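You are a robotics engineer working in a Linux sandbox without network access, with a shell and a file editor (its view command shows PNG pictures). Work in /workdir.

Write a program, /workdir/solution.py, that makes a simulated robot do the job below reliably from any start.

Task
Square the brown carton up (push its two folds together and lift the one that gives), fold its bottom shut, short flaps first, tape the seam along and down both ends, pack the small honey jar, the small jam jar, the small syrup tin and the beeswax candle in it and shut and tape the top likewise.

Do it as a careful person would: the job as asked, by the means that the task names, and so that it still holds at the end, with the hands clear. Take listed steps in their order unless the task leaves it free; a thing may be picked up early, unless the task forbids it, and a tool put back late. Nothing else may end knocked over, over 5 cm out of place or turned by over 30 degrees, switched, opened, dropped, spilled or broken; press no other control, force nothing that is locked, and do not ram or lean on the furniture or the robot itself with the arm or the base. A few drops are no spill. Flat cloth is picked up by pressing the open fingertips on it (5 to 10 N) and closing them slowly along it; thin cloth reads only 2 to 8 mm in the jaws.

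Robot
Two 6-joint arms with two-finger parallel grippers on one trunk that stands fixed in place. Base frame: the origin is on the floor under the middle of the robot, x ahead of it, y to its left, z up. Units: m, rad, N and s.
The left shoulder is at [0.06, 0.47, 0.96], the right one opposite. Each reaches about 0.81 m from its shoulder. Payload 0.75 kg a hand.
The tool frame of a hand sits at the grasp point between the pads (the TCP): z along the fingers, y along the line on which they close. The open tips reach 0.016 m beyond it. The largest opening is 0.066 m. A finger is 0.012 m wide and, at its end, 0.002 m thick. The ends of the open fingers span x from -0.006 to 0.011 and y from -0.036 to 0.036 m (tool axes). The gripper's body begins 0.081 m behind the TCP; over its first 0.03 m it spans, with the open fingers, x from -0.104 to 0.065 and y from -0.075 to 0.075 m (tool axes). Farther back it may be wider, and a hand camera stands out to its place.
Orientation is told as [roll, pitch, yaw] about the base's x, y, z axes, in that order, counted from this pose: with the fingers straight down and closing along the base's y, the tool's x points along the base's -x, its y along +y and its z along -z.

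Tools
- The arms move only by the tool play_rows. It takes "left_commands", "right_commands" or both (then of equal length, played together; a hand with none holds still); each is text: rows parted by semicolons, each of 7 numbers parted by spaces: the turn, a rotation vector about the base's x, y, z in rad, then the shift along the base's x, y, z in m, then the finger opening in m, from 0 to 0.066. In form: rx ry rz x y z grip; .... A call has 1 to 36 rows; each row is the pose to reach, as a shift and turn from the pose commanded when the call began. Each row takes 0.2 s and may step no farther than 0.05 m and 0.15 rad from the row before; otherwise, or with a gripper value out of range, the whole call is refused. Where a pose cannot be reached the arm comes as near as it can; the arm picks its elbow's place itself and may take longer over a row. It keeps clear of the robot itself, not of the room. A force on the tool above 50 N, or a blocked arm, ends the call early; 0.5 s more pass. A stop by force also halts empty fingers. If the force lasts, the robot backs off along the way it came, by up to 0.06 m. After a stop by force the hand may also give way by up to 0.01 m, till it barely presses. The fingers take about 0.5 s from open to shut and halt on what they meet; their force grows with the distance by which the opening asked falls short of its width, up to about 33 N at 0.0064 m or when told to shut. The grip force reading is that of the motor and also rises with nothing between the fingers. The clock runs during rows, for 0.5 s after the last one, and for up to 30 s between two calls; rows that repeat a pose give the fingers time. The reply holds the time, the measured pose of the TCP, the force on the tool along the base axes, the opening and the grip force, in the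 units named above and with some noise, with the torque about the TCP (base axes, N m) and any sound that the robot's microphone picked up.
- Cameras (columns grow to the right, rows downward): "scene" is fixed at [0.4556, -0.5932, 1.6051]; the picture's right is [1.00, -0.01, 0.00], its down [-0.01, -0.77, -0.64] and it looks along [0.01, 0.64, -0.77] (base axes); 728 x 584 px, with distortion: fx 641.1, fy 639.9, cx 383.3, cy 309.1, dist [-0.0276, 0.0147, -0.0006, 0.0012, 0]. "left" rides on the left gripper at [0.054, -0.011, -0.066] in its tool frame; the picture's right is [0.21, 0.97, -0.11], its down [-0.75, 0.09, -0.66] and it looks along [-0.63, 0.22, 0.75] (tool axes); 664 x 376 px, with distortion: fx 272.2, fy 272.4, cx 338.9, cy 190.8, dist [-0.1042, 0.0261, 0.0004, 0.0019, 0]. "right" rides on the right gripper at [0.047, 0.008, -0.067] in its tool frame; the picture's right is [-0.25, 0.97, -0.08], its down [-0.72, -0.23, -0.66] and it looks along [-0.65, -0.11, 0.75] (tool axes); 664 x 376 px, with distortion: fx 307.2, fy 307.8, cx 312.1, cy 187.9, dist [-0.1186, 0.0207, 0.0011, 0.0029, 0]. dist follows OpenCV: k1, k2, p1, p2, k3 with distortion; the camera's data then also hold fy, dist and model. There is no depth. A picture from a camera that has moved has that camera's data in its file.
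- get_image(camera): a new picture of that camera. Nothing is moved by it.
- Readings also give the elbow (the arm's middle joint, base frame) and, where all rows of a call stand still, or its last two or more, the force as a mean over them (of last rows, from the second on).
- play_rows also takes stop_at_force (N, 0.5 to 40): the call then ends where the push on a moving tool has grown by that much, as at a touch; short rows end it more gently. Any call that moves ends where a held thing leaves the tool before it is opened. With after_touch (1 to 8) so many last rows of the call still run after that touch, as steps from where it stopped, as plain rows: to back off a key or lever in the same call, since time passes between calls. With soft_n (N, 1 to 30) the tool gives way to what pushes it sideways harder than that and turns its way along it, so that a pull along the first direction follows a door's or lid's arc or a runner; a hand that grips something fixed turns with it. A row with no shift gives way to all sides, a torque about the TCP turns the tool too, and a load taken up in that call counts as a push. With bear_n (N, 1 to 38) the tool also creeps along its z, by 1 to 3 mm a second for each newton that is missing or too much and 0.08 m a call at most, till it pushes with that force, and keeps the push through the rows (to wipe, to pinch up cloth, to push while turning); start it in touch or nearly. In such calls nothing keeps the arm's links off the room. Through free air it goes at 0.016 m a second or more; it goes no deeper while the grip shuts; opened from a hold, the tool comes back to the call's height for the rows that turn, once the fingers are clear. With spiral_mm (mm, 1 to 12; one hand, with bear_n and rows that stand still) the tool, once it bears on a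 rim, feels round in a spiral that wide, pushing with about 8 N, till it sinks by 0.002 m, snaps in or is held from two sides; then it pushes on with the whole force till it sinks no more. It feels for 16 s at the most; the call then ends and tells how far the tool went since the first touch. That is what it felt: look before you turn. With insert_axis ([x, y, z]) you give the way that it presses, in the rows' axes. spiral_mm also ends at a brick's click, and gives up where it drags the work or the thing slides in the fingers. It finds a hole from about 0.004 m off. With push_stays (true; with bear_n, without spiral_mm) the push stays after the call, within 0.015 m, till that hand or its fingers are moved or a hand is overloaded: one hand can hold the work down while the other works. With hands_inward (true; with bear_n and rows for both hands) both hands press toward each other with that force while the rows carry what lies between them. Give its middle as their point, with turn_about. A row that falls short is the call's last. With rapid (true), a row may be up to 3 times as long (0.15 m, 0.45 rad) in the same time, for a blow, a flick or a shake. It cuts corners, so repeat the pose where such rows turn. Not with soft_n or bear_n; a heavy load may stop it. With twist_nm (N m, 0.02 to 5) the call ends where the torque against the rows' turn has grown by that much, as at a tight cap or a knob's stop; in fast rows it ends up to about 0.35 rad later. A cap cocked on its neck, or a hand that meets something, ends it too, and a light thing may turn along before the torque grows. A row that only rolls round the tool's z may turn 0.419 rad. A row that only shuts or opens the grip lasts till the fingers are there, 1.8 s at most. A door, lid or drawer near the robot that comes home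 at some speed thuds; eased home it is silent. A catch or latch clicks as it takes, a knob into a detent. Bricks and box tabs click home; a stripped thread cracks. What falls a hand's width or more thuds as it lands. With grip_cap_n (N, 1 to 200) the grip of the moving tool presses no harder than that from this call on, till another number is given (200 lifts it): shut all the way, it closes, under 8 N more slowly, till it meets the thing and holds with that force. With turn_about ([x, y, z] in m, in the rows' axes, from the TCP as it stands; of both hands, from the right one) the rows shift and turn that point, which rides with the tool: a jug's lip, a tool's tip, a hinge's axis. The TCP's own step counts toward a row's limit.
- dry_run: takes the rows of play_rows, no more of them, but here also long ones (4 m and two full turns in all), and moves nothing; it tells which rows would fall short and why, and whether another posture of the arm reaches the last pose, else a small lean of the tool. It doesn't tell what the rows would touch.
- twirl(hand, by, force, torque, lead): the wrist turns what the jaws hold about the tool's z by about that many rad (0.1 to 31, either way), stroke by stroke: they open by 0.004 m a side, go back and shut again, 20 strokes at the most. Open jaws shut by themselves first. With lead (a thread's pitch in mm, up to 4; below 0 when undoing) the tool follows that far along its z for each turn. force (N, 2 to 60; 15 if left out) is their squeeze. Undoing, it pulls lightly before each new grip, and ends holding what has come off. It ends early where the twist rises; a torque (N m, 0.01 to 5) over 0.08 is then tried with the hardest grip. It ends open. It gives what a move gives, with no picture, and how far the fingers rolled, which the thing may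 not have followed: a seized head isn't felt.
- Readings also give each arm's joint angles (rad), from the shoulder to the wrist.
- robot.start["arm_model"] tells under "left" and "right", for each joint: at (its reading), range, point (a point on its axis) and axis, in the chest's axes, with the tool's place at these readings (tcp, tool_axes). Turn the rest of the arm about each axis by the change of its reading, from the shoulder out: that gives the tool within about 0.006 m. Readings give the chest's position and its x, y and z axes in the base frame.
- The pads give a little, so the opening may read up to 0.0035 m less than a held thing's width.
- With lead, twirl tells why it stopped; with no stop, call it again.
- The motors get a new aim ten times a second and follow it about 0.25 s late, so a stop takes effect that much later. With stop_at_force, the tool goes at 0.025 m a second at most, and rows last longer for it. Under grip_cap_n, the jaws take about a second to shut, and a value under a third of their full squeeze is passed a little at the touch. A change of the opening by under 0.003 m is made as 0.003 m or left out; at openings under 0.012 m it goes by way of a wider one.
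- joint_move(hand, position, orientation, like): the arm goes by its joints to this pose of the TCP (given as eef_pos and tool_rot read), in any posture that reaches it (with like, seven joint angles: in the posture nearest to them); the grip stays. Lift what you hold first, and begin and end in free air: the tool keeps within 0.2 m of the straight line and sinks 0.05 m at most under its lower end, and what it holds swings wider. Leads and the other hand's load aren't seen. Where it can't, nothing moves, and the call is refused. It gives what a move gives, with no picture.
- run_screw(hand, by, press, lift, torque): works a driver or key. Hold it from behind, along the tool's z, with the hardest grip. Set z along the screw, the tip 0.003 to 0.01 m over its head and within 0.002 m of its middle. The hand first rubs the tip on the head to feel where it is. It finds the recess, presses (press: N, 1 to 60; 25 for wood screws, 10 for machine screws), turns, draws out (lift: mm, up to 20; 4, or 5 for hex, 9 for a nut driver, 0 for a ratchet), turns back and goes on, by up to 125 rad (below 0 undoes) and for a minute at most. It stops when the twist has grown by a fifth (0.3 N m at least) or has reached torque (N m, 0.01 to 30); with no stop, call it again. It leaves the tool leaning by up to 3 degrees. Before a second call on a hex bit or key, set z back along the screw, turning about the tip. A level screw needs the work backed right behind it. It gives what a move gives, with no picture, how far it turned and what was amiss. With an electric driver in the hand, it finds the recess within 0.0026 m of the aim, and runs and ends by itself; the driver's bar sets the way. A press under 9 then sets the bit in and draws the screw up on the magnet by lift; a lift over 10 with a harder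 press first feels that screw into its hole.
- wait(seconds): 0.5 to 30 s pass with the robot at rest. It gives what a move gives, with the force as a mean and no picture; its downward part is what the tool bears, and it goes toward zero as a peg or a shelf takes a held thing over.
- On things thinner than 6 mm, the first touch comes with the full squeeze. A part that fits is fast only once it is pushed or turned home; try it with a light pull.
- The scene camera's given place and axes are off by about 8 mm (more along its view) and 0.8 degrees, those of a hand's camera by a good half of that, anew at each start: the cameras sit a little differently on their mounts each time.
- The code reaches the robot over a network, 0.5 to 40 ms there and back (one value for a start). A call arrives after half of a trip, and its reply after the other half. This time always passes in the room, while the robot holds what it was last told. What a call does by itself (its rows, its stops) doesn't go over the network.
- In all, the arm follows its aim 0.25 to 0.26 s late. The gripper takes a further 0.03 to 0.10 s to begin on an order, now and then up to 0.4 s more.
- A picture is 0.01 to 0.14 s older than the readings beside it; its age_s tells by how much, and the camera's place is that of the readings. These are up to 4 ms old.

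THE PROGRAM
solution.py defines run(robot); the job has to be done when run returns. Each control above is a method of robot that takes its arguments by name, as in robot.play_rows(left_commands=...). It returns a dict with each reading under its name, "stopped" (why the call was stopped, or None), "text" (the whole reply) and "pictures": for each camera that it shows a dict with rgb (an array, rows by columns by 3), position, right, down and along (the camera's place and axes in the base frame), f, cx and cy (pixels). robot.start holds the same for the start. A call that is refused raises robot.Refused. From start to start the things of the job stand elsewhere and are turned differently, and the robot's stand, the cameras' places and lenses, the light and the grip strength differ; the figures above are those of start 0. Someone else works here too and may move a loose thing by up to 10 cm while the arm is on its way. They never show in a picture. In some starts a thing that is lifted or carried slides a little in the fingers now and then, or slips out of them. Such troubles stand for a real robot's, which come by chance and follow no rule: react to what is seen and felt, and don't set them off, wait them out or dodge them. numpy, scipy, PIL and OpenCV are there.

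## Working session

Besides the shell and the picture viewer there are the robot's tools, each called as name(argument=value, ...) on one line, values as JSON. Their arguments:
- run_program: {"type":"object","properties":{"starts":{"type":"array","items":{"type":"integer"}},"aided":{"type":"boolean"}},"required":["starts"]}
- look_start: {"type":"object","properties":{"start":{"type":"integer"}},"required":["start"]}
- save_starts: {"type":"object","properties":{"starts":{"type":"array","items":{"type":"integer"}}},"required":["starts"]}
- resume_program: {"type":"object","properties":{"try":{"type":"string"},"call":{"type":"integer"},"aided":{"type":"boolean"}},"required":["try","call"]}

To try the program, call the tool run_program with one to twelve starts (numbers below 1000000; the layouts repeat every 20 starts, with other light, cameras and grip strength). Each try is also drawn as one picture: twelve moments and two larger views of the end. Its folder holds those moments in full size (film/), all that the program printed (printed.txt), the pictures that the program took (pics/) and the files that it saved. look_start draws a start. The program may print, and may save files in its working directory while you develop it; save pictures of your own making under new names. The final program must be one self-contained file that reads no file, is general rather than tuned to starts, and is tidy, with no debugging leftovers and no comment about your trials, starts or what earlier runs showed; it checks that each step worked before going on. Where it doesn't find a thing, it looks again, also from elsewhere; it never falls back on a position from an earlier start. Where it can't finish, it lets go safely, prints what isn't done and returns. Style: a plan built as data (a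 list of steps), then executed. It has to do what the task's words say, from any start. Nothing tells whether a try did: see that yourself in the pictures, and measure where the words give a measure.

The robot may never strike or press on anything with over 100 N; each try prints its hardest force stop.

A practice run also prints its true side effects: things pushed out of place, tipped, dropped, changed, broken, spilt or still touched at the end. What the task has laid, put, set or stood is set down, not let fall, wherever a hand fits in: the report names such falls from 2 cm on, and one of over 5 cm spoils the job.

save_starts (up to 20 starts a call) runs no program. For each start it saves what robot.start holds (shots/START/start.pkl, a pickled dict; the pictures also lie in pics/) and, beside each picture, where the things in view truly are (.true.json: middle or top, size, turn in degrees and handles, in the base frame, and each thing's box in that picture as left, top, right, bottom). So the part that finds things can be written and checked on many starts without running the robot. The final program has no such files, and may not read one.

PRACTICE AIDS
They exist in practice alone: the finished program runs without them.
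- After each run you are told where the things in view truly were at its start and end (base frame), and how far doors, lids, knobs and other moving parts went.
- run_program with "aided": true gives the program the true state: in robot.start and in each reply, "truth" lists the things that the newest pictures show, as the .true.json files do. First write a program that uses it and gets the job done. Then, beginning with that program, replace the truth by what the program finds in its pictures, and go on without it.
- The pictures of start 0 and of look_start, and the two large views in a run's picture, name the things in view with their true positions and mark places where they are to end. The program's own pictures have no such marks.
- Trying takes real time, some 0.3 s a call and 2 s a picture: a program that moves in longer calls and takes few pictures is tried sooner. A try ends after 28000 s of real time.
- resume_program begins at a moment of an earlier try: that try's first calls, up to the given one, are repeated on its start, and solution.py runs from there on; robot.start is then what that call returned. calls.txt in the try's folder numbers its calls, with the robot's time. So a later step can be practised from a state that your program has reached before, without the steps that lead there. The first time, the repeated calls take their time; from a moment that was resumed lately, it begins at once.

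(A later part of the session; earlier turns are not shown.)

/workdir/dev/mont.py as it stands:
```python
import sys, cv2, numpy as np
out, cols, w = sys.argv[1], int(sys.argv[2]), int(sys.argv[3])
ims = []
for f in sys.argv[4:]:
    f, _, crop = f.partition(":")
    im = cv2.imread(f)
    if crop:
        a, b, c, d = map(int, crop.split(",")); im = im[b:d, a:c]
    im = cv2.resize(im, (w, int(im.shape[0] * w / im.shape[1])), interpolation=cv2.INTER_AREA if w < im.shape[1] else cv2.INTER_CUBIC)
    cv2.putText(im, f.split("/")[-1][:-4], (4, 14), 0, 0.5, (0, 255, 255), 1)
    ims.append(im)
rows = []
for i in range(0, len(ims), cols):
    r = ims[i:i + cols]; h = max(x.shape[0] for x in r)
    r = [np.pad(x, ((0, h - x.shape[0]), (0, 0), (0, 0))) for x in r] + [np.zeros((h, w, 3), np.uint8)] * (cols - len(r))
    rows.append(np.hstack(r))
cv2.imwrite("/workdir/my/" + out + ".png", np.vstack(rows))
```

```bash
cd /workdir; cat dev/p8_plan.py; cat dev/p2_flat.py; ls runs/126_start914 runs/126_start914/pics; cat runs/126_start914/printed.txt
```

```text
# ---------------------------------------------------------------- the plan

Step = collections.namedtuple("Step", "name act check", defaults=(None,))
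TRIES = 5
# Ranges of a flap's angle.
UP, OUT, HALF_DOWN, DOWN_IN = (-45, 30), (-45, 3), (32, 100), (68, 140)


def make_plan(job):
    def shutting(face):
        return [Step(f"fold the {face}'s first short flap", job.fold_first, partial(job.expect, 6, UP, DOWN_IN, UP)),
                Step(f"fold the {face}'s other flaps", job.fold_long, partial(job.expect, 6, HALF_DOWN, DOWN_IN, HALF_DOWN, DOWN_IN)),
                Step(f"tape the {face}", job.tape, job.check_tape)]

    return [Step("find the carton, the things and the tape gun", job.survey),
            Step("square the carton up", job.square_up, partial(job.expect, 60)),
            Step("stand the carton bottom up", job.stand_up, partial(job.expect, 50)),
            *shutting("bottom"),
            Step("turn the carton over", job.turn_over, partial(job.expect, 8, UP, UP, UP, UP)),
            Step("bend the top's long flaps out", job.flare, partial(job.expect, 8, OUT, UP, OUT, UP)),
            *(Step(f"pack the {item.name}", partial(job.pack, item), partial(job.check_packed, item)) for item in job.items),
            *shutting("top"),
            Step("take the hands clear", job.clear_hands)]


def succeeds(job, name, *actions):
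    """Runs the actions till one of them fails, and tells what went wrong."""
    try:
        for action in filter(None, actions):
            action()
    except (Trouble, job.robot.Refused, ValueError) as trouble:
        print(f"Could not {name}: {trouble}"); note("TROUBLE", name, [f.lineno for f in traceback.extract_tb(trouble.__traceback__)][1:-1], str(trouble)[:90])
        return False
    return True


def carry_out(job, step):
    job.firmness = 1.0
    for job.attempt in range(TRIES):
        if succeeds(job, step.name, step.act, step.check):
            return True
        if not any(succeeds(job, "take the hands clear", job.clear_hands) for _ in range(3)):
            break
    return False


def run(robot):
    job = Job(robot)
    undone = list(itertools.dropwhile(partial(carry_out, job), make_plan(job)))
    print("Not done: " + "; ".join(step.name for step in undone) if undone else "The job is done.")


def cardness(tones):
    """How much the tones look like card that faces up, from 0 to 1."""
    off = (tones - CARD_TONE) / vec(0.035, 0.04, 0.25)
    return np.exp(-0.5 * np.sum(off * off, axis=-1) ** 2)


def greyness(tones):
    """Whether the tones may be the robot's own."""
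    return np.hypot(tones[..., 0], tones[..., 1]) < 0.15


def lattice(*axes):
    return np.stack(np.meshgrid(*axes, indexing="ij"), -1)


def adjust(unknowns, misses, rounds=2):
    """Robust least squares, in place. Unknowns are (values, expected values, spreads); misses count in their spreads."""
    for _ in range(rounds):
        base, slopes = misses(), []
        for values, _, spreads in unknowns:
            for i, spread in enumerate(spreads):
                values[i] += spread * 1e-3
                slopes.append((misses() - base) * 1e3)
                values[i] -= spread * 1e-3
        slopes = np.array(slopes)
        weighted = slopes / (1 + (2 * base) ** 2)
        drift = np.concatenate([(values - expected) / spreads for values, expected, spreads in unknowns])
        steps = np.linalg.solve(weighted @ slopes.T + np.eye(len(drift)), -weighted @ base - drift)
        for values, _, spreads in unknowns:
            values += steps[:len(values)] * spreads
            steps = steps[len(values):]


# ---------------------------------------------------------------- the flat carton, and calibration on it

TABLE_GUESS = 0.74
ARM_SPREAD = np.r_[np.radians([1, 0.5, 0.5, 3, 2, 2, 0.5, 0.5, 0.5]), 0.003, 0.003, 0.003]
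HAND_CAMERA_SPREAD = np.r_[0.003, 0.003, 0.006, [rad(0.3)] * 3]
SCENE_CAMERA_SPREAD = np.r_[0.005, 0.005, 0.01, [rad(0.5)] * 3]


def flat_outline():
    """Points on the upper edges of the flat carton and the ways out from them, in the frame of its lowest wall."""
    edges = [((-0.045, -0.29), (0.045, -0.29), -Y), ((-0.045, 0.12), (0.045, 0.12), Y)]
    for s in (-1, 1):
        edges += [((0.137 * s, -0.28), (0.137 * s, -0.06), X * s), ((0.1333 * s, -0.04), (0.1333 * s, 0.11), X * s),
                  ((0.06 * s, -0.288), (0.128 * s, -0.288), -Y), ((0.06 * s, 0.118), (0.125 * s, 0.118), Y),
                  ((0.06 * s, -0.052), (0.128 * s, -0.052), Y)]
    points = [(x, y, np.interp(y, (-0.29, -0.051, -0.049, 0.12), (0.0131, 0.0134, 0.013, 0.0077)), *out)
              for a, b, out in edges for x, y in np.linspace(a, b, round(norm(np.subtract(a, b)) / 0.012) + 1)]
    return np.hsplit(np.array(points), 2)


def table_frame(place):
    x, y, z, yaw = place
    return Pose((x, y, z), rotv(Z * yaw))


def across(view, points, along, out):
    """Pixels of edge points, and unit steps in the picture across the edge toward its outside."""
    pose = view.pose
    pixels = view.project(points, pose)
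    run = view.project(points + along * 1e-4, pose) - pixels
    normals = run[:, ::-1] * (1, -1) / (np.linalg.norm(run, axis=1, keepdims=True) + 1e-12)
    outward = np.sum((view.project(points + out * 1e-4, pose) - pixels) * normals, axis=1, keepdims=True)
    return pixels, normals * np.sign(outward)


def learn_cast(camera, views):
    """The card is the one large patch of even light brown ahead of the robot; its tone tells the camera's cast."""
    grid = lattice(np.arange(0.25, 0.65, 0.01), np.arange(-0.3, 0.3, 0.01), [TABLE_GUESS]).reshape(-1, 3)
    samples = []
    for view in views:
        pixels = view.project(grid)
        samples.append(view.tones(pixels[view.holds(pixels)]) + camera.cast - CARD_TONE)
    samples = np.vstack(samples)
    samples = samples[np.all(np.abs(samples) < (0.17, 0.15, 0.3), axis=1)]
    if len(samples) >= 100:
        scaled = samples / (0.012, 0.012, 0.12)
        crowd = max((np.sum((scaled - trial) ** 2, axis=1) < 1 for trial in scaled[::len(scaled) // 100]), key=np.sum)
        camera.cast = samples[crowd].mean(axis=0)


def rough_flat(views):
    """Slides and turns the flat carton's rectangle over a map of where the pictures show card."""
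    cell = 0.01
    grid = lattice(np.arange(0.1, 0.85, cell), np.arange(-0.55, 0.55, cell), [TABLE_GUESS + 0.01])[:, :, 0]
    card, seen = np.zeros(grid.shape[:2]), np.zeros(grid.shape[:2])
    for view in views:
        pixels = view.project(grid)
        tones = view.tones(pixels)
        shown = view.holds(pixels) & ~greyness(tones)
        card += shown * cardness(tones)
        seen += shown
    votes = (card - 0.4 * seen) / (seen + 1)
    window = lattice(np.arange(-26, 27) * cell, np.arange(-26, 27) * cell, [0])[:, :, 0]
    best = (-1, None)
    for yaw in range(-88, 90, 4):
        inside = np.all(np.abs(window @ spin(Z, yaw)) < (0.135, 0.205, 1), axis=-1)
        score = cv2.filter2D(votes, -1, inside / inside.sum(), borderType=cv2.BORDER_CONSTANT)
        if score.max() > best[0]:
            middle = grid[np.unravel_index(score.argmax(), score.shape)]
            best = (score.max(), np.r_[middle + spin(Z, yaw) @ vec(0, 0.085, -0.01), rad(yaw)])
    return best


def flat_edges(view, frame, reach):
    """Where the card ends in the picture, within reach of each point of the outline."""
    points, out = flat_outline()
    world, out = frame @ points, out @ frame.R.T
    pixels, normals = across(view, world, np.cross(out, Z), out)
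    scale = np.sum((view.project(world + out * 1e-3) - pixels) * normals, axis=1) / 1e-3
    offsets = np.linspace(-1, 1, 61) * (reach * scale + 5)[:, None]
    line = pixels[:, None] + offsets[..., None] * normals[:, None]
    tones = view.tones(line)
    card = cardness(tones) * view.holds(line)
    end = np.cumsum(card - 0.5, axis=1).argmax(axis=1)
    rough = line[np.arange(len(line)), end]
    close = rough[:, None] + np.arange(-3.5, 3.6, 0.25)[:, None] * normals[:, None]
    light = np.exp(view.tones(close)[..., 2])
    drop = light[:, :-4] - light[:, 4:]
    found = close[np.arange(len(line)), drop.argmax(axis=1) + 2]
    beyond = found[:, None] + vec(3, 5, 8)[:, None] * normals[:, None]
    good = (view.holds(pixels) & view.holds(beyond).all(axis=1) & (end > 5) & (end < 58) & (drop.max(axis=1) > 0.04)
            & (cardness(view.tones(found - 4 * normals)) > 0.5) & ~greyness(view.tones(beyond)).any(axis=1) & (scale > 250))
    if reach > 0.008:
        good &= np.abs(points[:, 1] + 0.052) > 1e-4
    cut_face = np.sum((view.project(world - Z * 0.004) - pixels) * normals, axis=1).clip(0)
    return points[good], found[good], (normals / np.hypot(1.5 + reach * scale / 2, cut_face)[:, None])[good]


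def fit_flat(views, place, cameras=()):
    """Fits the flat carton's place to its outline in all the views; with cameras, also its height and their and their arms' errors."""
    unknowns = [(place, place.copy(), vec(0.1, 0.1, 0.01 if cameras else 1e-5, 0.5))]
    for camera in cameras:
        unknowns.append((camera.errors, 0, HAND_CAMERA_SPREAD if camera.arm else SCENE_CAMERA_SPREAD))
        if camera.arm:
            unknowns.append((camera.arm.errors, 0, ARM_SPREAD))

    def misses():
        frame = table_frame(place)
        return np.concatenate([np.sum((view.project(frame @ points) - found) * weights, axis=1)
                               for view, (points, found, weights) in zip(views, edges)])

    for reach in (0.06, 0.04, 0.02, 0.01, 0.005, 0.002, 0.0, 0.0):
        edges = [flat_edges(view, table_frame(place), reach) for view in views]
        adjust(unknowns, misses)
    return edges, misses()
runs/126_start914:
calls.txt
film
film.png
pics
printed.txt
solution.py

runs/126_start914/pics:
000_left.json
000_left.png
000_right.json
000_right.png
000_scene.json
000_scene.png
004_left.json
004_left.png
005_right.json
005_right.png
006_scene.json
006_scene.png
008_left.json
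008_left.png
009_right.json
009_right.png
011_left.json
011_left.png
012_right.json
012_right.png
014_left.json
014_left.png
016_right.json
016_right.png
017_scene.json
017_scene.png
019_left.json
019_left.png
020_right.json
020_right.png
022_left.json
022_left.png
023_right.json
023_right.png
025_left.json
025_left.png
027_right.json
027_right.png
028_scene.json
028_scene.png
031_left.json
031_left.png
033_left.json
033_left.png
035_left.json
035_left.png
038_left.json
038_left.png
040_left.json
040_left.png
042_left.json
042_left.png
045_left.json
045_left.png
047_left.json
047_left.png
050_right.json
050_right.png
052_right.json
052_right.png
054_right.json
054_right.png
057_right.json
057_right.png
059_right.json
059_right.png
061_right.json
061_right.png
064_right.json
064_right.png
066_right.json
066_right.png
Could not find the carton, the things and the tape gun: the flat carton is not to be seen
Traceback (most recent call last):
  File "solution.py", line 2441, in run
    undone = list(itertools.dropwhile(partial(carry_out, job), make_plan(job)))
  File "solution.py", line 2434, in carry_out
    if not any(succeeds(job, "take the hands clear", job.clear_hands) for _ in range(3)):
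           ~~~^^^^^^^^^^^^^^^^^^^^^^^^^^^^^^^^^^^^^^^^^^^^^^^^^^^^^^^^^^^^^^^^^^^^^^^^^^
  File "solution.py", line 2434, in <genexpr>
    if not any(succeeds(job, "take the hands clear", job.clear_hands) for _ in range(3)):
               ~~~~~~~~^^^^^^^^^^^^^^^^^^^^^^^^^^^^^^^^^^^^^^^^^^^^^^
  File "solution.py", line 2422, in succeeds
    action()
    ~~~~~~^^
  File "solution.py", line 2381, in clear_hands
    self.return_gun()
    ~~~~~~~~~~~~~~~^^
  File "solution.py", line 2064, in return_gun
    self.shift_gun(0)
    ~~~~~~~~~~~~~~^^^
  File "solution.py", line 2105, in shift_gun
    gun, held, width = self.held[self.right]
                       ~~~~~~~~~^^^^^^^^^^^^
KeyError: <<run_path>.Arm object at 0x7ff105188410>
```

```bash
cd /workdir; cat dev/p6_work.py
```

```text
# ---------------------------------------------------------------- the worker

# Places from which the left hand looks (x, y, z, azimuth, tilt, roll); the right hand's are their mirror images.
HIGH_LOOKS = ((0.26, 0.33, 1.03, 0, 0, 0), (0.40, 0.30, 1.03, 0, 0, 0), (0.53, 0.32, 1.04, 0, 5, 0),
              (0.54, 0.50, 1.04, 0, 10, 0), (0.42, 0.56, 1.03, 0, 0, 0), (0.30, 0.44, 1.03, 20, 10, 0),
              (0.25, 0.57, 1.05, 20, 0, 0))
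LOW_LOOKS = ((0.27, 0.07, 0.95, 10, 45, 135), (0.40, 0.18, 0.94, -50, 30, 90), (0.53, 0.15, 0.94, -90, 30, 90),
             (0.47, 0.19, 0.93, -130, 60, -90), (0.33, 0.17, 0.93, -90, 60, -90), (0.41, 0.07, 0.93, -90, 45, -135),
             (0.39, -0.02, 0.94, -30, 15, -90))
REST = (0.28, 0.44, 1.03, 0, 0, 0)
# Where a hand's camera sits, roughly, from the fingertips.
EYE = vec(0.048, 0, -0.083)


def mirrored(arm, x, y, z, azimuth, tilt, roll):
    return Pose((x, y * arm.side, z), aim(azimuth * arm.side, tilt, roll * arm.side))


def backed(pose, distance):
    return pose + pose.R[:, 2] * -distance


def variants(*options):
    """All combinations of the options, those that stray least from each one's first value coming first."""
    picks = sorted(itertools.product(*(range(len(values)) for values in options)), key=norm)
    return [tuple(values[i] for values, i in zip(options, pick)) for pick in picks]


def opening_for(width):
    return min(width + 0.022, OPEN)


class Worker(Body):
    """The robot together with what it knows of the table."""

    def __init__(self, robot):
        super().__init__(robot)
        self.cameras = {arm: Camera(arm.name, arm) for arm in self.arms}
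        self.cameras["scene"] = Camera("scene")
        self.items, self.gun, self.leaflet = make_things()
        self.flat = Thing("flat carton", [], [Part((0.274, 0.41), 0, 0.013, 0, -0.085)])
        self.carton = None
        self.table = Solid(Pose((0.6, 0, TABLE_GUESS - 0.4)), (0.4, 0.8, 0.4))
        self.level, self.spots = TABLE_GUESS, None
        self.held, self.attempt = {}, 0

    def other(self, arm):
        return self.right if arm is self.left else self.left

    def look(self, *eyes):
        cameras = [self.cameras[eye] for eye in eyes if eye in self.cameras]
        return [View(camera, self.robot.get_image(camera=camera.name)["pictures"][camera.name]) for camera in cameras]

    def obstacles(self, *but):
        things = (*self.items, self.gun, self.leaflet, self.flat, self.carton)
        return ([STAND] + [self.table] * (self.table not in but)
                + [solid for thing in things if thing and thing not in but for solid in thing.solids()])

    def take(self, reply):
        super().take(reply)
        for arm in self.emptied():
            raise Trouble(f"the {self.held[arm][0].name} has left the fingers")

    def emptied(self):
        """The hands that have lost what they held."""
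        return [arm for arm, (_, _, width) in self.held.items() if arm.width < width / 2]

    def way_to(self, arm, pose, opening):
        other = self.other(arm)
        solids = self.obstacles() + [Balls(arm_balls(other, other.q, other.width))]
        task = arm, arm.joints(pose, arm.q_sent), arm.width if arm in self.held else opening, solids
        return route(*task) or route(*task, 0.01, [*ring(0.04, 0.03, count=4), *ring(0.06, 0.2, count=4)])

    def travel(self, arm, pose, opening=None):
        """Brings one hand to the pose through free air."""
        opening = arm.grip if opening is None else opening
        way = self.way_to(arm, pose, opening)
        if way is None:
            raise Trouble(f"the {arm.name} hand finds no free way")
        path = [opening] * 2 * (opening < arm.grip) + [(arm.place(q), opening) for q in way]
        pace = 0.55 if arm in self.held else 1
        self.go({arm: path + path[-1:]}, by_joints=True, step=0.045 * pace, turn=0.14 * pace)
        if arm.adrift:
            self.swing(arm, pose, arm.q_sent)

    def look_at(self, arm, target, distance, azimuth, pitch):
        """Brings the hand's camera to see the target between the open fingertips, and takes a picture."""
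        solids = self.obstacles()
        for steeper, more in itertools.product((0, 10, 20, 30), (0, 15, -15, 30, -30)):
            turned = aim(azimuth + more * arm.side, 62 - pitch - steeper)
            pose = Pose(target, turned) @ Pose(vec(0.47, 0, -0.88) * (distance - 0.095))
            if (ease(arm, pose) > 0.05 and gap(arm_balls(arm, arm.joints(pose), OPEN), solids) > 0.02
                    and self.way_to(arm, pose, OPEN)):
                self.travel(arm, pose, OPEN); note('easiest', 'look', steeper, more)
                break
        else: note('easiest', 'look', 'none')
        return self.look(arm)

    def survey(self):
        """Looks the table over, calibrates arms and cameras on the flat carton and finds everything."""
        elsewhere = self.attempt * vec(-0.015, 0.02, 0.01, -6, 0, 0)
        for arm in self.arms:
            self.swing(arm, mirrored(arm, *HIGH_LOOKS[0]))
        views, self.flat.place = [], None
        for number, place in enumerate(HIGH_LOOKS + elsewhere):
            self.go({arm: [(mirrored(arm, *place), OPEN)] * 2 for arm in self.arms}, by_joints=True, step=0.045, turn=0.14)
            views += self.look(*self.arms, *["scene"] * (number % 3 == 0))
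        votes = Votes(views, self.level)
        locate(self.leaflet, votes, votes.grid[..., 0] > 0.5)
        for arm in self.arms:
            for place in (*LOW_LOOKS + elsewhere, REST):
                pose = mirrored(arm, *place)
                if ease(arm, pose) > 0 and gap(hand_balls(pose, OPEN), self.obstacles()) > 0.04:
                    self.travel(arm, pose)
                    views += self.look(arm)
        for camera in self.cameras.values():
            learn_cast(camera, [view for view in views if view.camera is camera])
        edges = self.find_flat(views, 600, list(self.cameras.values()))
        if not any(len(points) >= 55 and not view.camera.arm for view, (points, _, _) in zip(views, edges)):
            self.cameras.pop("scene", None)
            views = [view for view in views if view.camera.arm]
        self.level = self.flat.place[2]
        votes = Votes(views, self.level)
        self.table, self.spots = find_table(votes, self.flat.frame)
        self.find([self.leaflet], votes)
        votes = Votes(views, self.level, self.leaflet.solids())
        if not (self.find([self.gun], votes) and self.find(self.items, votes)):
            raise Trouble("not all things are to be seen")

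    def find_flat(self, views, least, cameras=()):
        """Places the flat carton by at least so many points on its outline, and returns those of each view."""
        score, place = rough_flat(views)
        if score < 0.15:
            raise Trouble("the flat carton is not to be seen")
        place[2] = self.level
        edges, misses = fit_flat(views, place, cameras); note("flat %.2f %d %.2f" % (score, len(misses), np.median(np.abs(misses))))
        if len(misses) < least or np.median(np.abs(misses)) > 0.4 + 0.3 * (not cameras):
            raise Trouble("the pictures disagree about the flat carton")
        self.flat.place = place
        return edges

    def find(self, things, votes):
        """Places the things so that together they fit the pictures best; tells whether all are to be seen."""
        free = (votes.clear_of(self.obstacles(self.table, self.flat, *things), 0.015)
                & (self.table.distance(votes.grid - Z * 0.1) < 0))

        def share_out(order):
            allowed, total, shares = free, 0, {}
            for thing in order:
                shares[thing] = allowed
                score, place = votes.search(thing, allowed)
                allowed = allowed & (np.linalg.norm(votes.grid - place[:3], axis=-1) > 0.038)
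                total += score
            return total, shares

        _, shares = max(map(share_out, itertools.permutations(things)), key=lambda result: result[0])
        return all([locate(thing, votes, allowed) for thing, allowed in shares.items()])

    def find_again(self, thing, views, radius):
        """Looks for the thing round where it was last known; of the yaws at which it looks alike, it keeps the nearest."""
        reach = radius + max(np.abs(points[:, :2]).max() for _, _, points in thing.probes)
        screens = self.leaflet.solids() + (self.carton.solids() if self.carton else [])
        known, period = thing.place, rad(thing.yaws.stop)
        is_there = self.find([thing], Votes(views, self.level, screens, known[:2] - reach, known[:2] + reach))
        if len(thing.postures) < 2:
            thing.place[3] += period * round((known[3] - thing.place[3]) / period)
        return is_there

    # ------------------------------------------------------------ planning moves

    def sweep(self, arm, path, near=RELAXED):
        """How much slack the joints keep along the path, and the balls that the arm sweeps."""
        pose, q, opening, slack, balls = None, None, arm.grip, 1.0, []
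        for point in path:
            end, opening = waypoint(point, pose, opening)
            count = 1 + int(pose is not None and max(norm(end.p - pose.p) / 0.025, norm(logr(end.R @ pose.R.T)) / 0.2))
            for share in np.arange(1, count + 1) / count:
                between = pose.blend(end, share) if pose else end
                last, q = q, arm.joints(between, near)
                slack = min(slack, ease(arm, between, near), 1 - np.abs(q - last).max() if pose else 1)
                balls.append(arm_balls(arm, q, opening))
            if slack < 0:
                break
            pose = end
        return slack, np.vstack(balls)

    def easiest(self, arm, make, choices, solids=(), near=RELAXED):
        """Of the choices, the one for which the arm follows make(*choice) best; of equally good ones, the first."""
        def cost(choice):
            slack, balls = self.sweep(arm, make(*choice), near)
            nearest = gap(balls[balls[:, 3] > 0.017], solids)
            if slack < 0.02 or nearest < -0.004:
                return math.inf
            return self.toll(balls) + 8 * max(0, 0.2 - slack) + 100 * max(0, 0.01 - nearest)

        total, choice = min(((cost(choice) + number / len(choices) / 2, choice) for number, choice in enumerate(choices)), default=(math.inf, None))
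        if total == math.inf:
            raise Trouble(f"the {arm.name} hand finds no way to do it")
        note("easiest", make.__name__, choice, "%.1f" % total)
        return choice

    def in_the_way(self, balls):
        return [thing for thing in (*self.items, self.gun) if gap(balls, thing.solids()) < 0.008]

    def toll(self, balls):
        """What it costs to have these balls swept: things to move first, and nearness to what stays."""
        nearest = gap(balls, [STAND] + self.leaflet.solids())
        if nearest < 0.003:
            return math.inf
        return max(0, 0.02 - nearest) * 100 + sum(3 if thing is self.gun else 0.1 for thing in self.in_the_way(balls))

    # ------------------------------------------------------------ picking and placing

    def stance_cost(self, arm, pose, opening, solids):
        """How awkward it is to bring the hand to this pose along its fingers."""
        slack = min(ease(arm, pose), ease(arm, backed(pose, 0.08)))
        if slack < 0.05:
            return math.inf
        balls = np.vstack([arm_balls(arm, arm.joints(backed(pose, back)), opening) for back in (0, 0.02, 0.05)])
        nearest = gap(balls, solids)
        if nearest < -0.002:
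            return math.inf
        return max(0, 0.012 - nearest) * 80 + max(0, 0.4 - slack) + max(0, arm.strain(arm.joints(pose)) - 7.5) * 0.5

    def grasps(self, thing):
        """The ways to take the thing where it stands, the best first: (cost, arm, grip, width)."""
        solids = self.obstacles(thing, self.table)
        ways = [(cost + self.stance_cost(arm, thing.frame @ grip, opening_for(width), solids), arm, grip, width)
                for arm in self.arms for grip, width, cost in thing.grips()]
        return sorted((way for way in ways if way[0] < math.inf), key=lambda way: way[0])

    def pick(self, thing, choose):
        """Takes the thing in the way that choose() gives as (arm, grip, width, ...), having looked at it once more."""
        for _ in range(6):
            choice = choose()
            arm, grip, width = choice[:3]
            opening, expected = opening_for(width), thing.frame @ grip
            vantages = [expected @ vantage for vantage in thing.vantages if ease(arm, expected @ vantage) > 0.04]
            self.travel(arm, max(vantages, key=lambda vantage: min((vantage @ EYE)[2] - self.level, 0.115)), opening)
            if not self.find_again(thing, self.look(arm, "scene"), 0.08):
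                self.seek(thing, arm)
                continue
            grip = min((grip for grip, _, _ in thing.grips()), key=lambda grip: norm((thing.frame @ grip).R - expected.R))
            pose = thing.frame @ grip
            if (norm(pose.p - expected.p) > 0.025
                    or self.stance_cost(arm, pose, opening, self.obstacles(thing, self.table)) == math.inf):
                continue
            self.travel(arm, backed(pose, 0.05))
            self.settle({arm: backed(pose, 0.05)}, 0.003, 1)
            self.go({arm: [backed(arm.goal, -0.05)] * 2 + [0.0] * 4}, step=0.015)
            if abs(arm.width - width + 0.001) < 0.007:
                break
            self.go({arm: [opening] * 3 + [backed(pose, 0.08)]}, step=0.015)
        else:
            raise Trouble(f"the fingers do not get hold of the {thing.name}")
        hand = thing.frame.inv() @ arm.pose
        askew = 0 if thing.is_round else (heading(hand.R[:, 1]) + 45) % 90 - 45
        closing = hand.R[:, 1]
        held = Pose(hand.p + closing * (closing @ (grip.p - hand.p)), spin(Z, -askew) @ hand.R).inv()
        self.held[arm], thing.place = (thing, held, width), None
        if not thing.home or (apart(thing.home, pose @ held) > 0.03 and not thing.is_astray):
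            thing.home = pose @ held
        arm.bulk, arm.load = carried(thing.balls, held), (thing.weight, TIP @ held @ thing.balls[:, :3].mean(axis=0))
        self.heave(arm)
        return choice

    def heave(self, arm):
        """Lifts the hand a little. Where the stretched arm proves too weak for that, it draws the thing in over the table."""
        def room(pose):
            return min(gap(arm_balls(arm, arm.joints(pose), arm.width), self.obstacles(self.table)), 0.008)

        pose, bearable = arm.pose, math.inf
        for _ in range(8):
            self.go({arm: [pose + Z * 0.03]})
            if arm.pose.p[2] < pose.p[2] + 0.018:
                bearable = max(arm.strain(arm.q) - 1, 8.3)
            if arm.strain(arm.q) < bearable:
                return
            inward = unit((arm.shoulder - pose.p) * (1, 1, 0)) * 0.02
            pose = max((pose + spin(Z, turn) @ inward for turn in (0, 30, -30, 60, -60, 90, -90)), key=room)

    def put(self, arm, frame):
        """Lowers the held thing from above the frame till it stands."""
        thing, held, _ = self.held[arm]
        above = frame @ held.inv() + Z * 0.018
        self.go({arm: [above] * 2}, step=0.012)
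        self.settle({arm: above}, 0.003, 1)
        self.go({arm: [arm.pressing(arm.goal + Z * -0.018, Z * -(thing.weight + 2))] * 2}, step=0.005)
        note("put", thing.name, ints(((arm.pose @ held).p - frame.p) * 1000))
        if (arm.pose @ held).p[2] > frame.p[2] + 0.025:
            raise Trouble(f"something is under the {thing.name}")
        if frame.R[2, 2] > 0.5:
            thing.posture, thing.postures = UPRIGHT, ()
        foot = arm.pose @ held @ thing.posture.inv()
        thing.place, thing.is_astray = np.r_[foot.p[:2], frame.p[2] - thing.posture.p[2], rad(heading(foot.R[:, 0]))], False
        self.empty(arm)

    def release(self, arm):
        self.go({arm: [(arm.pose, min(arm.width + 0.011, OPEN))] * 3 + [arm.pose + Z * 0.05]}, step=0.012)

    def empty(self, arm):
        del self.held[arm]
        arm.bulk, arm.load = arm.bulk[:0], (0.0, np.zeros(3))

    def seek(self, thing, arm, has_fallen=False):
        """Looks for a thing that has left its place, from more and more places."""
        if has_fallen or thing.is_lying:
            thing.postures = thing.landings
        views = self.look("scene")
        places = sorted(HIGH_LOOKS, key=lambda place: norm(mirrored(arm, *place).p - thing.place[:3]))
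        for count, place in enumerate(places):
            self.travel(arm, mirrored(arm, *place), OPEN)
            views += self.look(arm)
            if count and self.find_again(thing, views, 0.06 + 0.04 * count) and (not thing.postures or self.examine(thing, arm)):
                return
        raise Trouble(f"the {thing.name} is not to be seen")

    def examine(self, item, arm):
        """Looks down on a fallen item from several sides to learn its posture; tells whether it is there."""
        target, views = item.place[:3] + Z * 0.025, []
        for turn, pitch in ((0, 88), (45, 68), (0, 64), (-45, 68)):
            views += self.look_at(arm, target, 0.27, heading(target - arm.shoulder) + turn, pitch)
        if not self.find_again(item, views, 0.03):
            return False
        item.postures = [item.posture] * int(item.is_lying); note("examined", rep(item))
        return True

    def free_frames(self, thing, posture, wanted):
        """Frames for the thing on the table that leave the wanted balls free, the best first."""
        groups, options = (self.obstacles(thing, self.table), [Balls(wanted[wanted[:, 2] - wanted[:, 3] < self.level + 0.1])]), []
        for turn in range(-180, 180, 30) if thing.is_lying else range(-90, 91, 30):
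            turned = Pose(R=spin(Z, turn + deg(thing.place[3]))) @ posture
            points = self.spots[:, None] + turned @ thing.balls[:, :3]
            room, spare = (np.min([solid.distance(points.reshape(-1, 3)).reshape(points.shape[:2]) - thing.balls[:, 3] for solid in group], axis=(0, 2))
                           for group in groups)
            way = np.linalg.norm(self.spots - thing.place[:3], axis=1)
            costs = way + abs(turn) / 1000 + 5 * (0.04 - room).clip(0) + 3 * (0.04 - spare).clip(0)
            options += [(costs[i], turned + self.spots[i]) for i in np.flatnonzero((room > 0.015) & (spare > 0.022))]
        return [frame for _, frame in sorted(options, key=lambda option: option[0])]

    def parking(self, thing, wanted):
        """A grasp, and a free frame that it reaches. A lying thing is stood up, or else laid within reach of a grip that can stand it up."""
        solids, grasps = self.obstacles(thing, self.table), self.grasps(thing)
        for posture, next_grips in [(UPRIGHT, ())] + [(thing.posture, thing.grips()[0][:1])] * thing.is_lying:
            fitting = [(arm, grip, width) for _, arm, grip, width in grasps if suits_table(posture @ grip)][:8]
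            for frame, (arm, grip, width) in itertools.product(self.free_frames(thing, posture, wanted), fitting):
                if (norm(((frame @ grip).p - arm.shoulder)[:2]) < 0.62
                        and all(self.stance_cost(arm, frame @ hold, opening_for(width), solids) < 0.3 for hold in (grip, *next_grips))):
                    return arm, grip, width, frame
        raise Trouble(f"there is no room to set the {thing.name} aside")

    def set_aside(self, thing, wanted):
        for _ in range(3):
            arm, _, _, frame = self.pick(thing, lambda: self.parking(thing, wanted))
            self.set_down(arm, frame)
            if not thing.is_lying:
                break

    def set_down(self, arm, frame):
        self.travel(arm, frame @ self.held[arm][1].inv() + Z * 0.025)
        self.put(arm, frame)
        self.release(arm)
```

```bash
cd /workdir; cat dev/p1_sight.py; cat dev/w.py; cat dev/dj.py; cat dev/mkd; cd dev; python3 mont.py a 3 520 ../runs/126_start914/pics/{000_scene,004_left,005_right,006_scene,008_left,009_right,011_left,012_right,014_left}.png
```

```text
# ---------------------------------------------------------------- cameras

CARD_TONE = vec(0.19, 0.31, 0.15)


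class Camera:
    """A camera, and what is learnt about it: how it truly sits and in what tone it shows the card."""

    def __init__(self, name, arm=None):
        self.name, self.arm = name, arm
        self.errors = np.zeros(6)
        self.cast = np.zeros(3)


class View:
    """One picture, and where it was taken from."""

    def __init__(self, camera, picture):
        self.camera = camera
        u, _, v = np.linalg.svd(np.column_stack([picture["right"], picture["down"], picture["along"]]))
        self.mount = Pose(picture["position"], u @ v)
        if camera.arm:
            self.mount, self.q = camera.arm.reading.inv() @ self.mount, camera.arm.q
        self.focus = vec(picture["f"], picture.get("fy", picture["f"]))
        self.centre = vec(picture["cx"], picture["cy"])
        self.lens = np.array(picture.get("dist", np.zeros(5)), float)
        self.rgb = np.asarray(picture["rgb"])
        self.smooth = cv2.GaussianBlur(self.rgb.astype(np.float32), (0, 0), 0.8)
        self.size = vec(*self.rgb.shape[1::-1])
        self.free = None

    @property
    def pose(self):
        arm, errors = self.camera.arm, self.camera.errors
        holder = arm.place(self.q) @ TIP.inv() if arm else Pose()
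        return holder @ self.mount @ Pose(errors[:3], rotv(errors[3:]))

    def project(self, points, pose=None):
        """Pixels of the points; far outside the picture for those beside or behind the camera."""
        local = (pose or self.pose).inv() @ points
        ahead = local[..., 2] > 0.4 * np.linalg.norm(local, axis=-1)
        x, y = np.moveaxis(local[..., :2] / np.where(ahead, local[..., 2], 1.0)[..., None], -1, 0)
        k1, k2, p1, p2, k3 = self.lens
        r = x * x + y * y
        swell = 1 + r * (k1 + r * (k2 + r * k3))
        bent = np.stack([x * swell + 2 * p1 * x * y + p2 * (r + 2 * x * x),
                         y * swell + 2 * p2 * x * y + p1 * (r + 2 * y * y)], -1)
        return np.where(ahead[..., None], bent * self.focus + self.centre, -1e4)

    def holds(self, pixels):
        return np.all((pixels > 2) & (pixels < self.size - 3), axis=-1)

    def shows(self, pixels):
        """Whether the pixels lie in the picture and off the robot, which is the grey that reaches in from its border."""
        if self.free is None:
            tones = self.tones(lattice(*map(np.arange, self.size)))
            grey = (greyness(tones) & (tones[..., 2] < 0.15)).astype(np.uint8)
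            _, patches = cv2.connectedComponents(np.pad(cv2.morphologyEx(grey, cv2.MORPH_OPEN, np.ones((5, 5))), 1, constant_values=1))
            self.free = cv2.dilate((patches == patches[0, 0]).astype(np.uint8), np.ones((7, 7)))[1:-1, 1:-1] == 0
        return self.free[tuple(np.moveaxis(np.clip(pixels + 0.5, 0, self.size - 1).astype(int), -1, 0))]

    def colours(self, pixels):
        flat = pixels.reshape(-1, 2).astype(np.float32)
        rows = np.resize(flat, (len(flat) // 256 + 1, 256, 2))
        colours = cv2.remap(self.smooth, rows, None, cv2.INTER_LINEAR, borderMode=cv2.BORDER_REPLICATE)
        return colours.reshape(-1, 3)[:len(flat)].reshape(*pixels.shape[:-1], 3)

    def tones(self, pixels):
        """Logs of red over green, of green over blue and of the brightness, without the camera's cast."""
        red, green, blue = np.moveaxis(np.log(self.colours(pixels) + 4), -1, 0)
        return np.stack([red - green, green - blue, green - math.log(128)], -1) - self.camera.cast
"""offline: loads all parts + harness; looks(run_dir) rebuilds the views"""
import glob as _g, os as _o, sys
for _f in sorted(_g.glob("/workdir/dev/p[0-9]_*.py")) + ["/workdir/dev/dj.py"]: exec(compile(open(_f).read(), _f, "exec"))
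sys.path.insert(0, "/workdir/dev"); from plot import grid
def rdir(run, n=""): return sorted(_g.glob(f"/workdir/runs/{run:03d}_*{n}"))[0]
class State: pass
def state(blob):
    j = object.__new__(globals().get("Job", Worker)); j.__dict__.update(loads(blob)); return j
def looks(d, j=None, tags=None):
    """views of a run, tied to the cameras of state j (default: last mark)"""
    j = j or state(list(records(d + "/marks.pkl"))[-1]["state"]); cams = {c.name: c for c in j.cameras.values()}; out = []
    files = [f for f in sorted(_g.glob(d + "/pics/*.png"), key=lambda f: int(_o.path.basename(f).split("_")[0]))]; R = list(records(d + "/looks.pkl")); files = files[-len(R):]
    for r, f in zip(R, files):
        if r["cam"] not in cams or (tags and r["tag"] not in tags): continue
        assert r["cam"] in f
        then = state(r["state"]); c = cams[r["cam"]]
        if c.arm: a = getattr(then, c.name); keep = c.arm.reading, c.arm.q; c.arm.reading, c.arm.q = a.reading, a.q
        v = View(c, dict(r["pic"], rgb=cv2.imread(f)[..., ::-1].copy())); v.then, v.T, v.tag, v.n, v.fresh = then, r["T"], r["tag"], r["n"], r["fresh"]; out.append(v)
        if c.arm: c.arm.reading, c.arm.q = keep
    return j, out
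def draw(v, P=(), col=(0, 255, 0), im=None, s=1, px=False):
    if im is None: im = cv2.resize(v.rgb[..., ::-1], None, fx=s, fy=s, interpolation=cv2.INTER_CUBIC if s > 1 else cv2.INTER_AREA)
    if len(P):
        for u in (P if px else v.project(np.reshape(P, (-1, 3)))):
            if v.holds(u): cv2.circle(im, tuple((((u + .5) * s - .5) * 16).astype(int)), 16, col, -1, cv2.LINE_AA, 4)
    return im
def patch(v, im, c, r=0.05, size=100):
    k = r * v.focus[0] / (v.pose.inv() @ c)[2]; u = v.project(c); h = size / 2
    return cv2.warpAffine(im, np.array([[k / h, 0, u[0] - k], [0, k / h, u[1] - k]]), (size, size), flags=cv2.WARP_INVERSE_MAP | cv2.INTER_LINEAR)


# ======== dev harness
import pickle, io, glob, os, time, traceback
np.set_printoptions(suppress=True, linewidth=200, precision=3)
def tdict(r): return {t["name"].replace("brown carton ", ""): t for t in (r.get("truth") or [])}
def flat_frame(T):
    a = np.array(T["back wall"]["pivot"]); b = np.array(T["left wall"]["centre"])
    ey = unit((b - a) * [1, 1, 0]); ex = np.cross(ey, Z); o = a + ey * 0.29; o[2] = a[2] - 0.0095
    return Pose(o, np.column_stack([ex, ey, Z]))
def ints(v): return "(" + ",".join("%d" % round(x) for x in v) + ")"
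class Pk(pickle.Pickler):
    def persistent_id(s, o):
        if isinstance(o, type) and globals().get(o.__name__) is o and o.__module__ == Pose.__module__: return o.__name__
        if isinstance(o, Spy): return "robot"
class Unpk(pickle.Unpickler):
    def persistent_load(s, n): return None if n == "robot" else globals()[n]
def dumps(o):
    f = io.BytesIO(); Pk(f).dump(o); return f.getvalue()
def loads(b): return Unpk(io.BytesIO(b)).load()
def records(path):
    with open(path, "rb") as f:
        while True:
            try: yield pickle.load(f)
            except EOFError: return
class Spy:
    """wraps the robot: keeps the truth, logs the pictures"""
    def __init__(s, robot): s.r = robot; s.start = robot.start; s.Refused = robot.Refused; s.T = tdict(robot.start); s.first = dict(s.T); s.n = 0; s.fresh = {}
    def __getattr__(s, name):
        def call(**k):
            r = getattr(s.r, name)(**k); s.n += 1; s.fresh = tdict(r); s.T.update(s.fresh); s.first = {**s.T, **s.first}; s.last = r
            if name != "get_image":
                odd = [l for l in r["text"].split("\n") if not l.startswith(("clock", "left_", "right_", "chest", "left joints", "right joints", "stops so"))]
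                if odd: note("TEXT", s.n, " | ".join(odd)[:200])
            return r
        return call
def note_score(thing, score): thing.score = score
def note(*a):
    with open("notes.txt", "a") as f: print(*a, file=f)
def true_carton(T, M, like):
    """carton model from the truth, with the conventions of the model like"""
    k = {n: M @ np.array(T[n + " wall"]["centre"]) for n in ("left", "right", "back")}; c = (k["left"] + k["right"]) / 2; F = like.frame
    ey = unit(k["left"] - k["right"]); sy = np.sign(ey @ F.R[:, 1]); u = unit(k["back"] - c); su = np.sign(u @ F.R[:, 0])
    C = Carton(np.r_[c[:2], like.place[2], rad(heading(ey * sy) - 90)]); C.on_flaps, C.lying = like.on_flaps, like.lying; C.shear[0] = math.asin(u @ ey * su * sy)
    end = "bottom" if like.on_flaps else "top"; names = [("back", "front")[int(su < 0)], ("left", "right")[int(sy < 0)], ("back", "front")[int(su > 0)], ("left", "right")[int(sy > 0)]]
    C.flaps = np.radians([T.get(f"{n} {end} flap", dict(now=0))["now"] for n in names]); C.dz = c[2] - C.frame.p[2]
    return C
def cdiff(C, D): return "%s yaw%.0f sh%.0f/%.0f fl%s/%s" % (ints((C.place - D.place)[:3] @ table_frame(D.place).R * 1000), deg(wrap(C.place[3] - D.place[3])), deg(C.shear[0]), deg(D.shear[0]), ints(np.degrees(C.flaps)), ints(np.degrees(D.flaps)))
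def harness(Base):
    class DevJob(Base):
        def __init__(s, robot):
            super().__init__(Spy(robot)); s.M = Pose(); s.tag = "start"; s.done = []
            if robot.start["clock"] > 0.5:
                key = np.r_[robot.start["left_eef_pos"], robot.start["right_eef_pos"]]; best = (9, None)
                for f in sorted(glob.glob("/workdir/runs/*/marks.pkl"))[::-1][:80]:
                    for st in records(f):
                        d = norm(st["key"] - key) + 0.00002 * abs(st["clock"] - robot.start["clock"])
                        if d < best[0]: best = (d, st, f)
                spy = s.robot; s.__dict__.update(loads(best[1]["state"])); s.inspected = None; s.robot = spy; spy.T = {**best[1]["T"], **spy.T}; s.take(dict(robot.start, stopped=None))
                print("resumed", best[2].split("/")[-2], best[1]["tag"], "%.4f" % best[0]); assert best[0] < 0.02
        def take(s, r):
            goals = [(a.goal, a.q_sent) for a in s.arms]; f = open("trace.txt", "a")
            try: super().take(r)
            finally:
                for a, (g, q) in zip(s.arms, goals): print(a.name[0].upper(), s.robot.n, ints(g.p * 1000), ints((a.pose.p - g.p) * 1000), "q" + ints(q * 100), ints((a.q - q) * 100), "F" + ints(a.force), "w%.4f/%.0f" % (a.width, r[a.name + "_gripper_force"]), file=f)
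        def state(s): return dumps({k: v for k, v in s.__dict__.items() if k not in ("robot", "reply", "views")})
        def mark(s, tag):
            note("MARK", tag, "call", s.robot.n, "t=%.1f" % s.reply["clock"]); s.tag = tag
            pickle.dump(dict(tag=tag, n=s.robot.n, clock=s.reply["clock"], key=np.r_[s.reply["left_eef_pos"], s.reply["right_eef_pos"]], state=s.state(), T=s.robot.T, reply={k: v for k, v in s.reply.items() if k != "pictures"}), open("marks.pkl", "ab"))
        def look(s, *eyes):
            views = []
            for eye in eyes:
                for v in super().look(eye):
                    views.append(v); p = s.robot.last["pictures"][v.camera.name]
                    pickle.dump(dict(n=s.robot.n, tag=s.tag, cam=v.camera.name, pic={k: x for k, x in p.items() if k != "rgb"}, T=dict(s.robot.T), fresh=list(s.robot.fresh), state=s.state()), open("looks.pkl", "ab"))
            return views
        def true(s, name): return next((t for k, t in s.robot.T.items() if name in k), None)
        def err(s, th):
            t = s.true(th.name)
            if th.place is None: return th.name[:2] + " MISS%.2f" % getattr(th, "score", 0)
            if not t: return th.name[:2] + "?"
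            e = th.frame.inv() @ (s.M @ np.array(t["centre"])) * 1000; e[2] = (deg(th.place[3]) - t["yaw"] + 90) % 180 - 90
            return "%s%.2f/%d%s" % (th.name[:2], th.score, getattr(th, "support", 0), ints(e if len(th.yaws) > 1 else e[:2]))
        def survey(s):
            super().survey()
            if "back wall" in s.robot.T:
                s.M = s.flat.frame @ flat_frame(s.robot.T).inv(); pickle.dump(s.robot.first, open("truth.pkl", "wb"))
                note(ints((s.M @ s.flat.frame.p - s.flat.frame.p) * 1000), ints(s.table.half[:2] * 200), "scene" in s.cameras, *[s.err(t) for t in (s.gun, *s.items)])
        def track(s, views):
            g = s.carton; r = super().track(views)
            try: note("track", "moved%.0f" % (apart(g.frame, s.carton.frame) * 1000), cdiff(s.carton, true_carton(s.robot.T, s.M, s.carton)) if s.robot.T else cdiff(s.carton, g))
            except KeyError: pass
            return r
        def peek(s, tag=None):
            tag = tag or "%s:%d" % [(f.name, f.lineno) for f in traceback.extract_stack()][-3]
            s.say(tag, F=s.carton.frame)
            if s.robot.T: note("   ", cdiff(s.carton, true_carton(s.robot.T, s.M, s.carton)).split(" fl")[0])
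        def gunsay(s, tag, top):
            R = s.right; held = s.held[R][1]; G = R.pose @ held; g = s.robot.fresh.get("red tape gun"); t = ""
            if g and "handles" in g:
                dc = G.inv() @ (s.M @ np.array(g["centre"])) - Z * 0.029; dh = G.inv() @ (s.M @ np.array(g["handles"][0])) - vec(-.094, -.0168, 0.029); w = np.cross(X, dc - dh) / 0.094
                D = true_carton(s.robot.T, s.M, s.carton).frame @ Pose(Z * (HALF_HEIGHT + CARD / 2))
                t = "true%s slip%s%s carton%s" % (ints(D.inv() @ (G @ Pose(dc + Z * 0.029, rotv(w)) @ (s.gun.roller - Z * 0.029)) * 1000), ints(dc * 1000), ints(np.degrees(w[1:])), ints(top.inv() @ D.p * 1000))
            note(tag, ints(top.inv() @ (G @ s.gun.roller) * 1000), "F" + ints(R.force @ top.R), t, "g%.0f" % s.give)
        def pick(s, th, choose):
            r = super().pick(th, choose); note("picked", th.name, r[0].name, "w%.3f" % r[0].width, "score %.2f" % th.score, s.reply[r[0].name + "_gripper_force"]); return r
        def find_again(s, th, views, radius):
            ok = super().find_again(th, views, radius); note("again", len(views), ok, s.err(th) if s.robot.T else "%s %.2f" % (th.name, th.score)); return ok
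        def angles(s):
            return " ".join("%s=%.0f" % ("".join(w[0] if w != "back" else "k" for w in n.split()[:2]), t["now"]) for n, t in sorted(s.robot.T.items()) if "now" in t and abs(t["now"]) > 1.6 and n not in ("back wall", "right wall"))
        def say(s, tag="", arms=None, F=Pose()):
            note(tag, *["%s%s e%s F%s" % (a.name[0].upper(), ints(F.inv() @ a.pose.p * 1000), ints((a.pose.p - a.goal.p) @ F.R * 1000), ints(a.force @ F.R)) for a in (s.arms if arms is None else arms)], s.angles())
    return DevJob
TAGS = "survey square_up stand_up fold_first fold_long tape turn_over flare pack:a:0 pack:b:1 pack:c:2 pack:d:3 fold_first:top fold_long:top tape:top clear".split()
def dev_run(robot, last="clear"):
    j = harness(Job)(robot)
    for name, step in zip(TAGS, make_plan(j)):
        if name not in j.done:
            if not carry_out(j, step): print("NOT DONE", name); break
            j.done.append(name); j.mark(name)
        if name == last: print("reached", last); break
    return j
FOUND = []
def note_patch(share): FOUND[:] = [share]
def note_found(f): FOUND.append(f)
def note_mask(s): globals()["SIGHTS"] = s
def rep(it):
    F=FOUND[1:]; out="patch %.2f n%d"%(FOUND[0], len(SIGHTS) if F else 0)
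    if not F: return out
    b=max(F,key=lambda f:f[0])
    for k,p in enumerate(it.landings):
        f=max((f for f in F if f[3] is p),key=lambda f:f[0],default=None)
        if f: out+=" | %s%d g%.0f f%.2f %s y%.0f"%("*"*(f is b),k,f[0],f[1],ints(f[2][:2]*1000),deg(f[2][3]))
    r=[f for f in F if f[3] is b[3] and abs(wrap(f[2][3]-b[2][3]))>2.5]
    if r and b[3] is not UPRIGHT: out+=" rev g%.0f"%max(f[0] for f in r)
    return out
#!/bin/bash
# mkd [last step] : dev solution with the harness
cd /workdir/dev; (cat p[0-9]_*.py dj.py; echo "def run(robot): dev_run(robot, \"${1:-clear}\")") > ../solution.py; python3 -m py_compile ../solution.py; date
```

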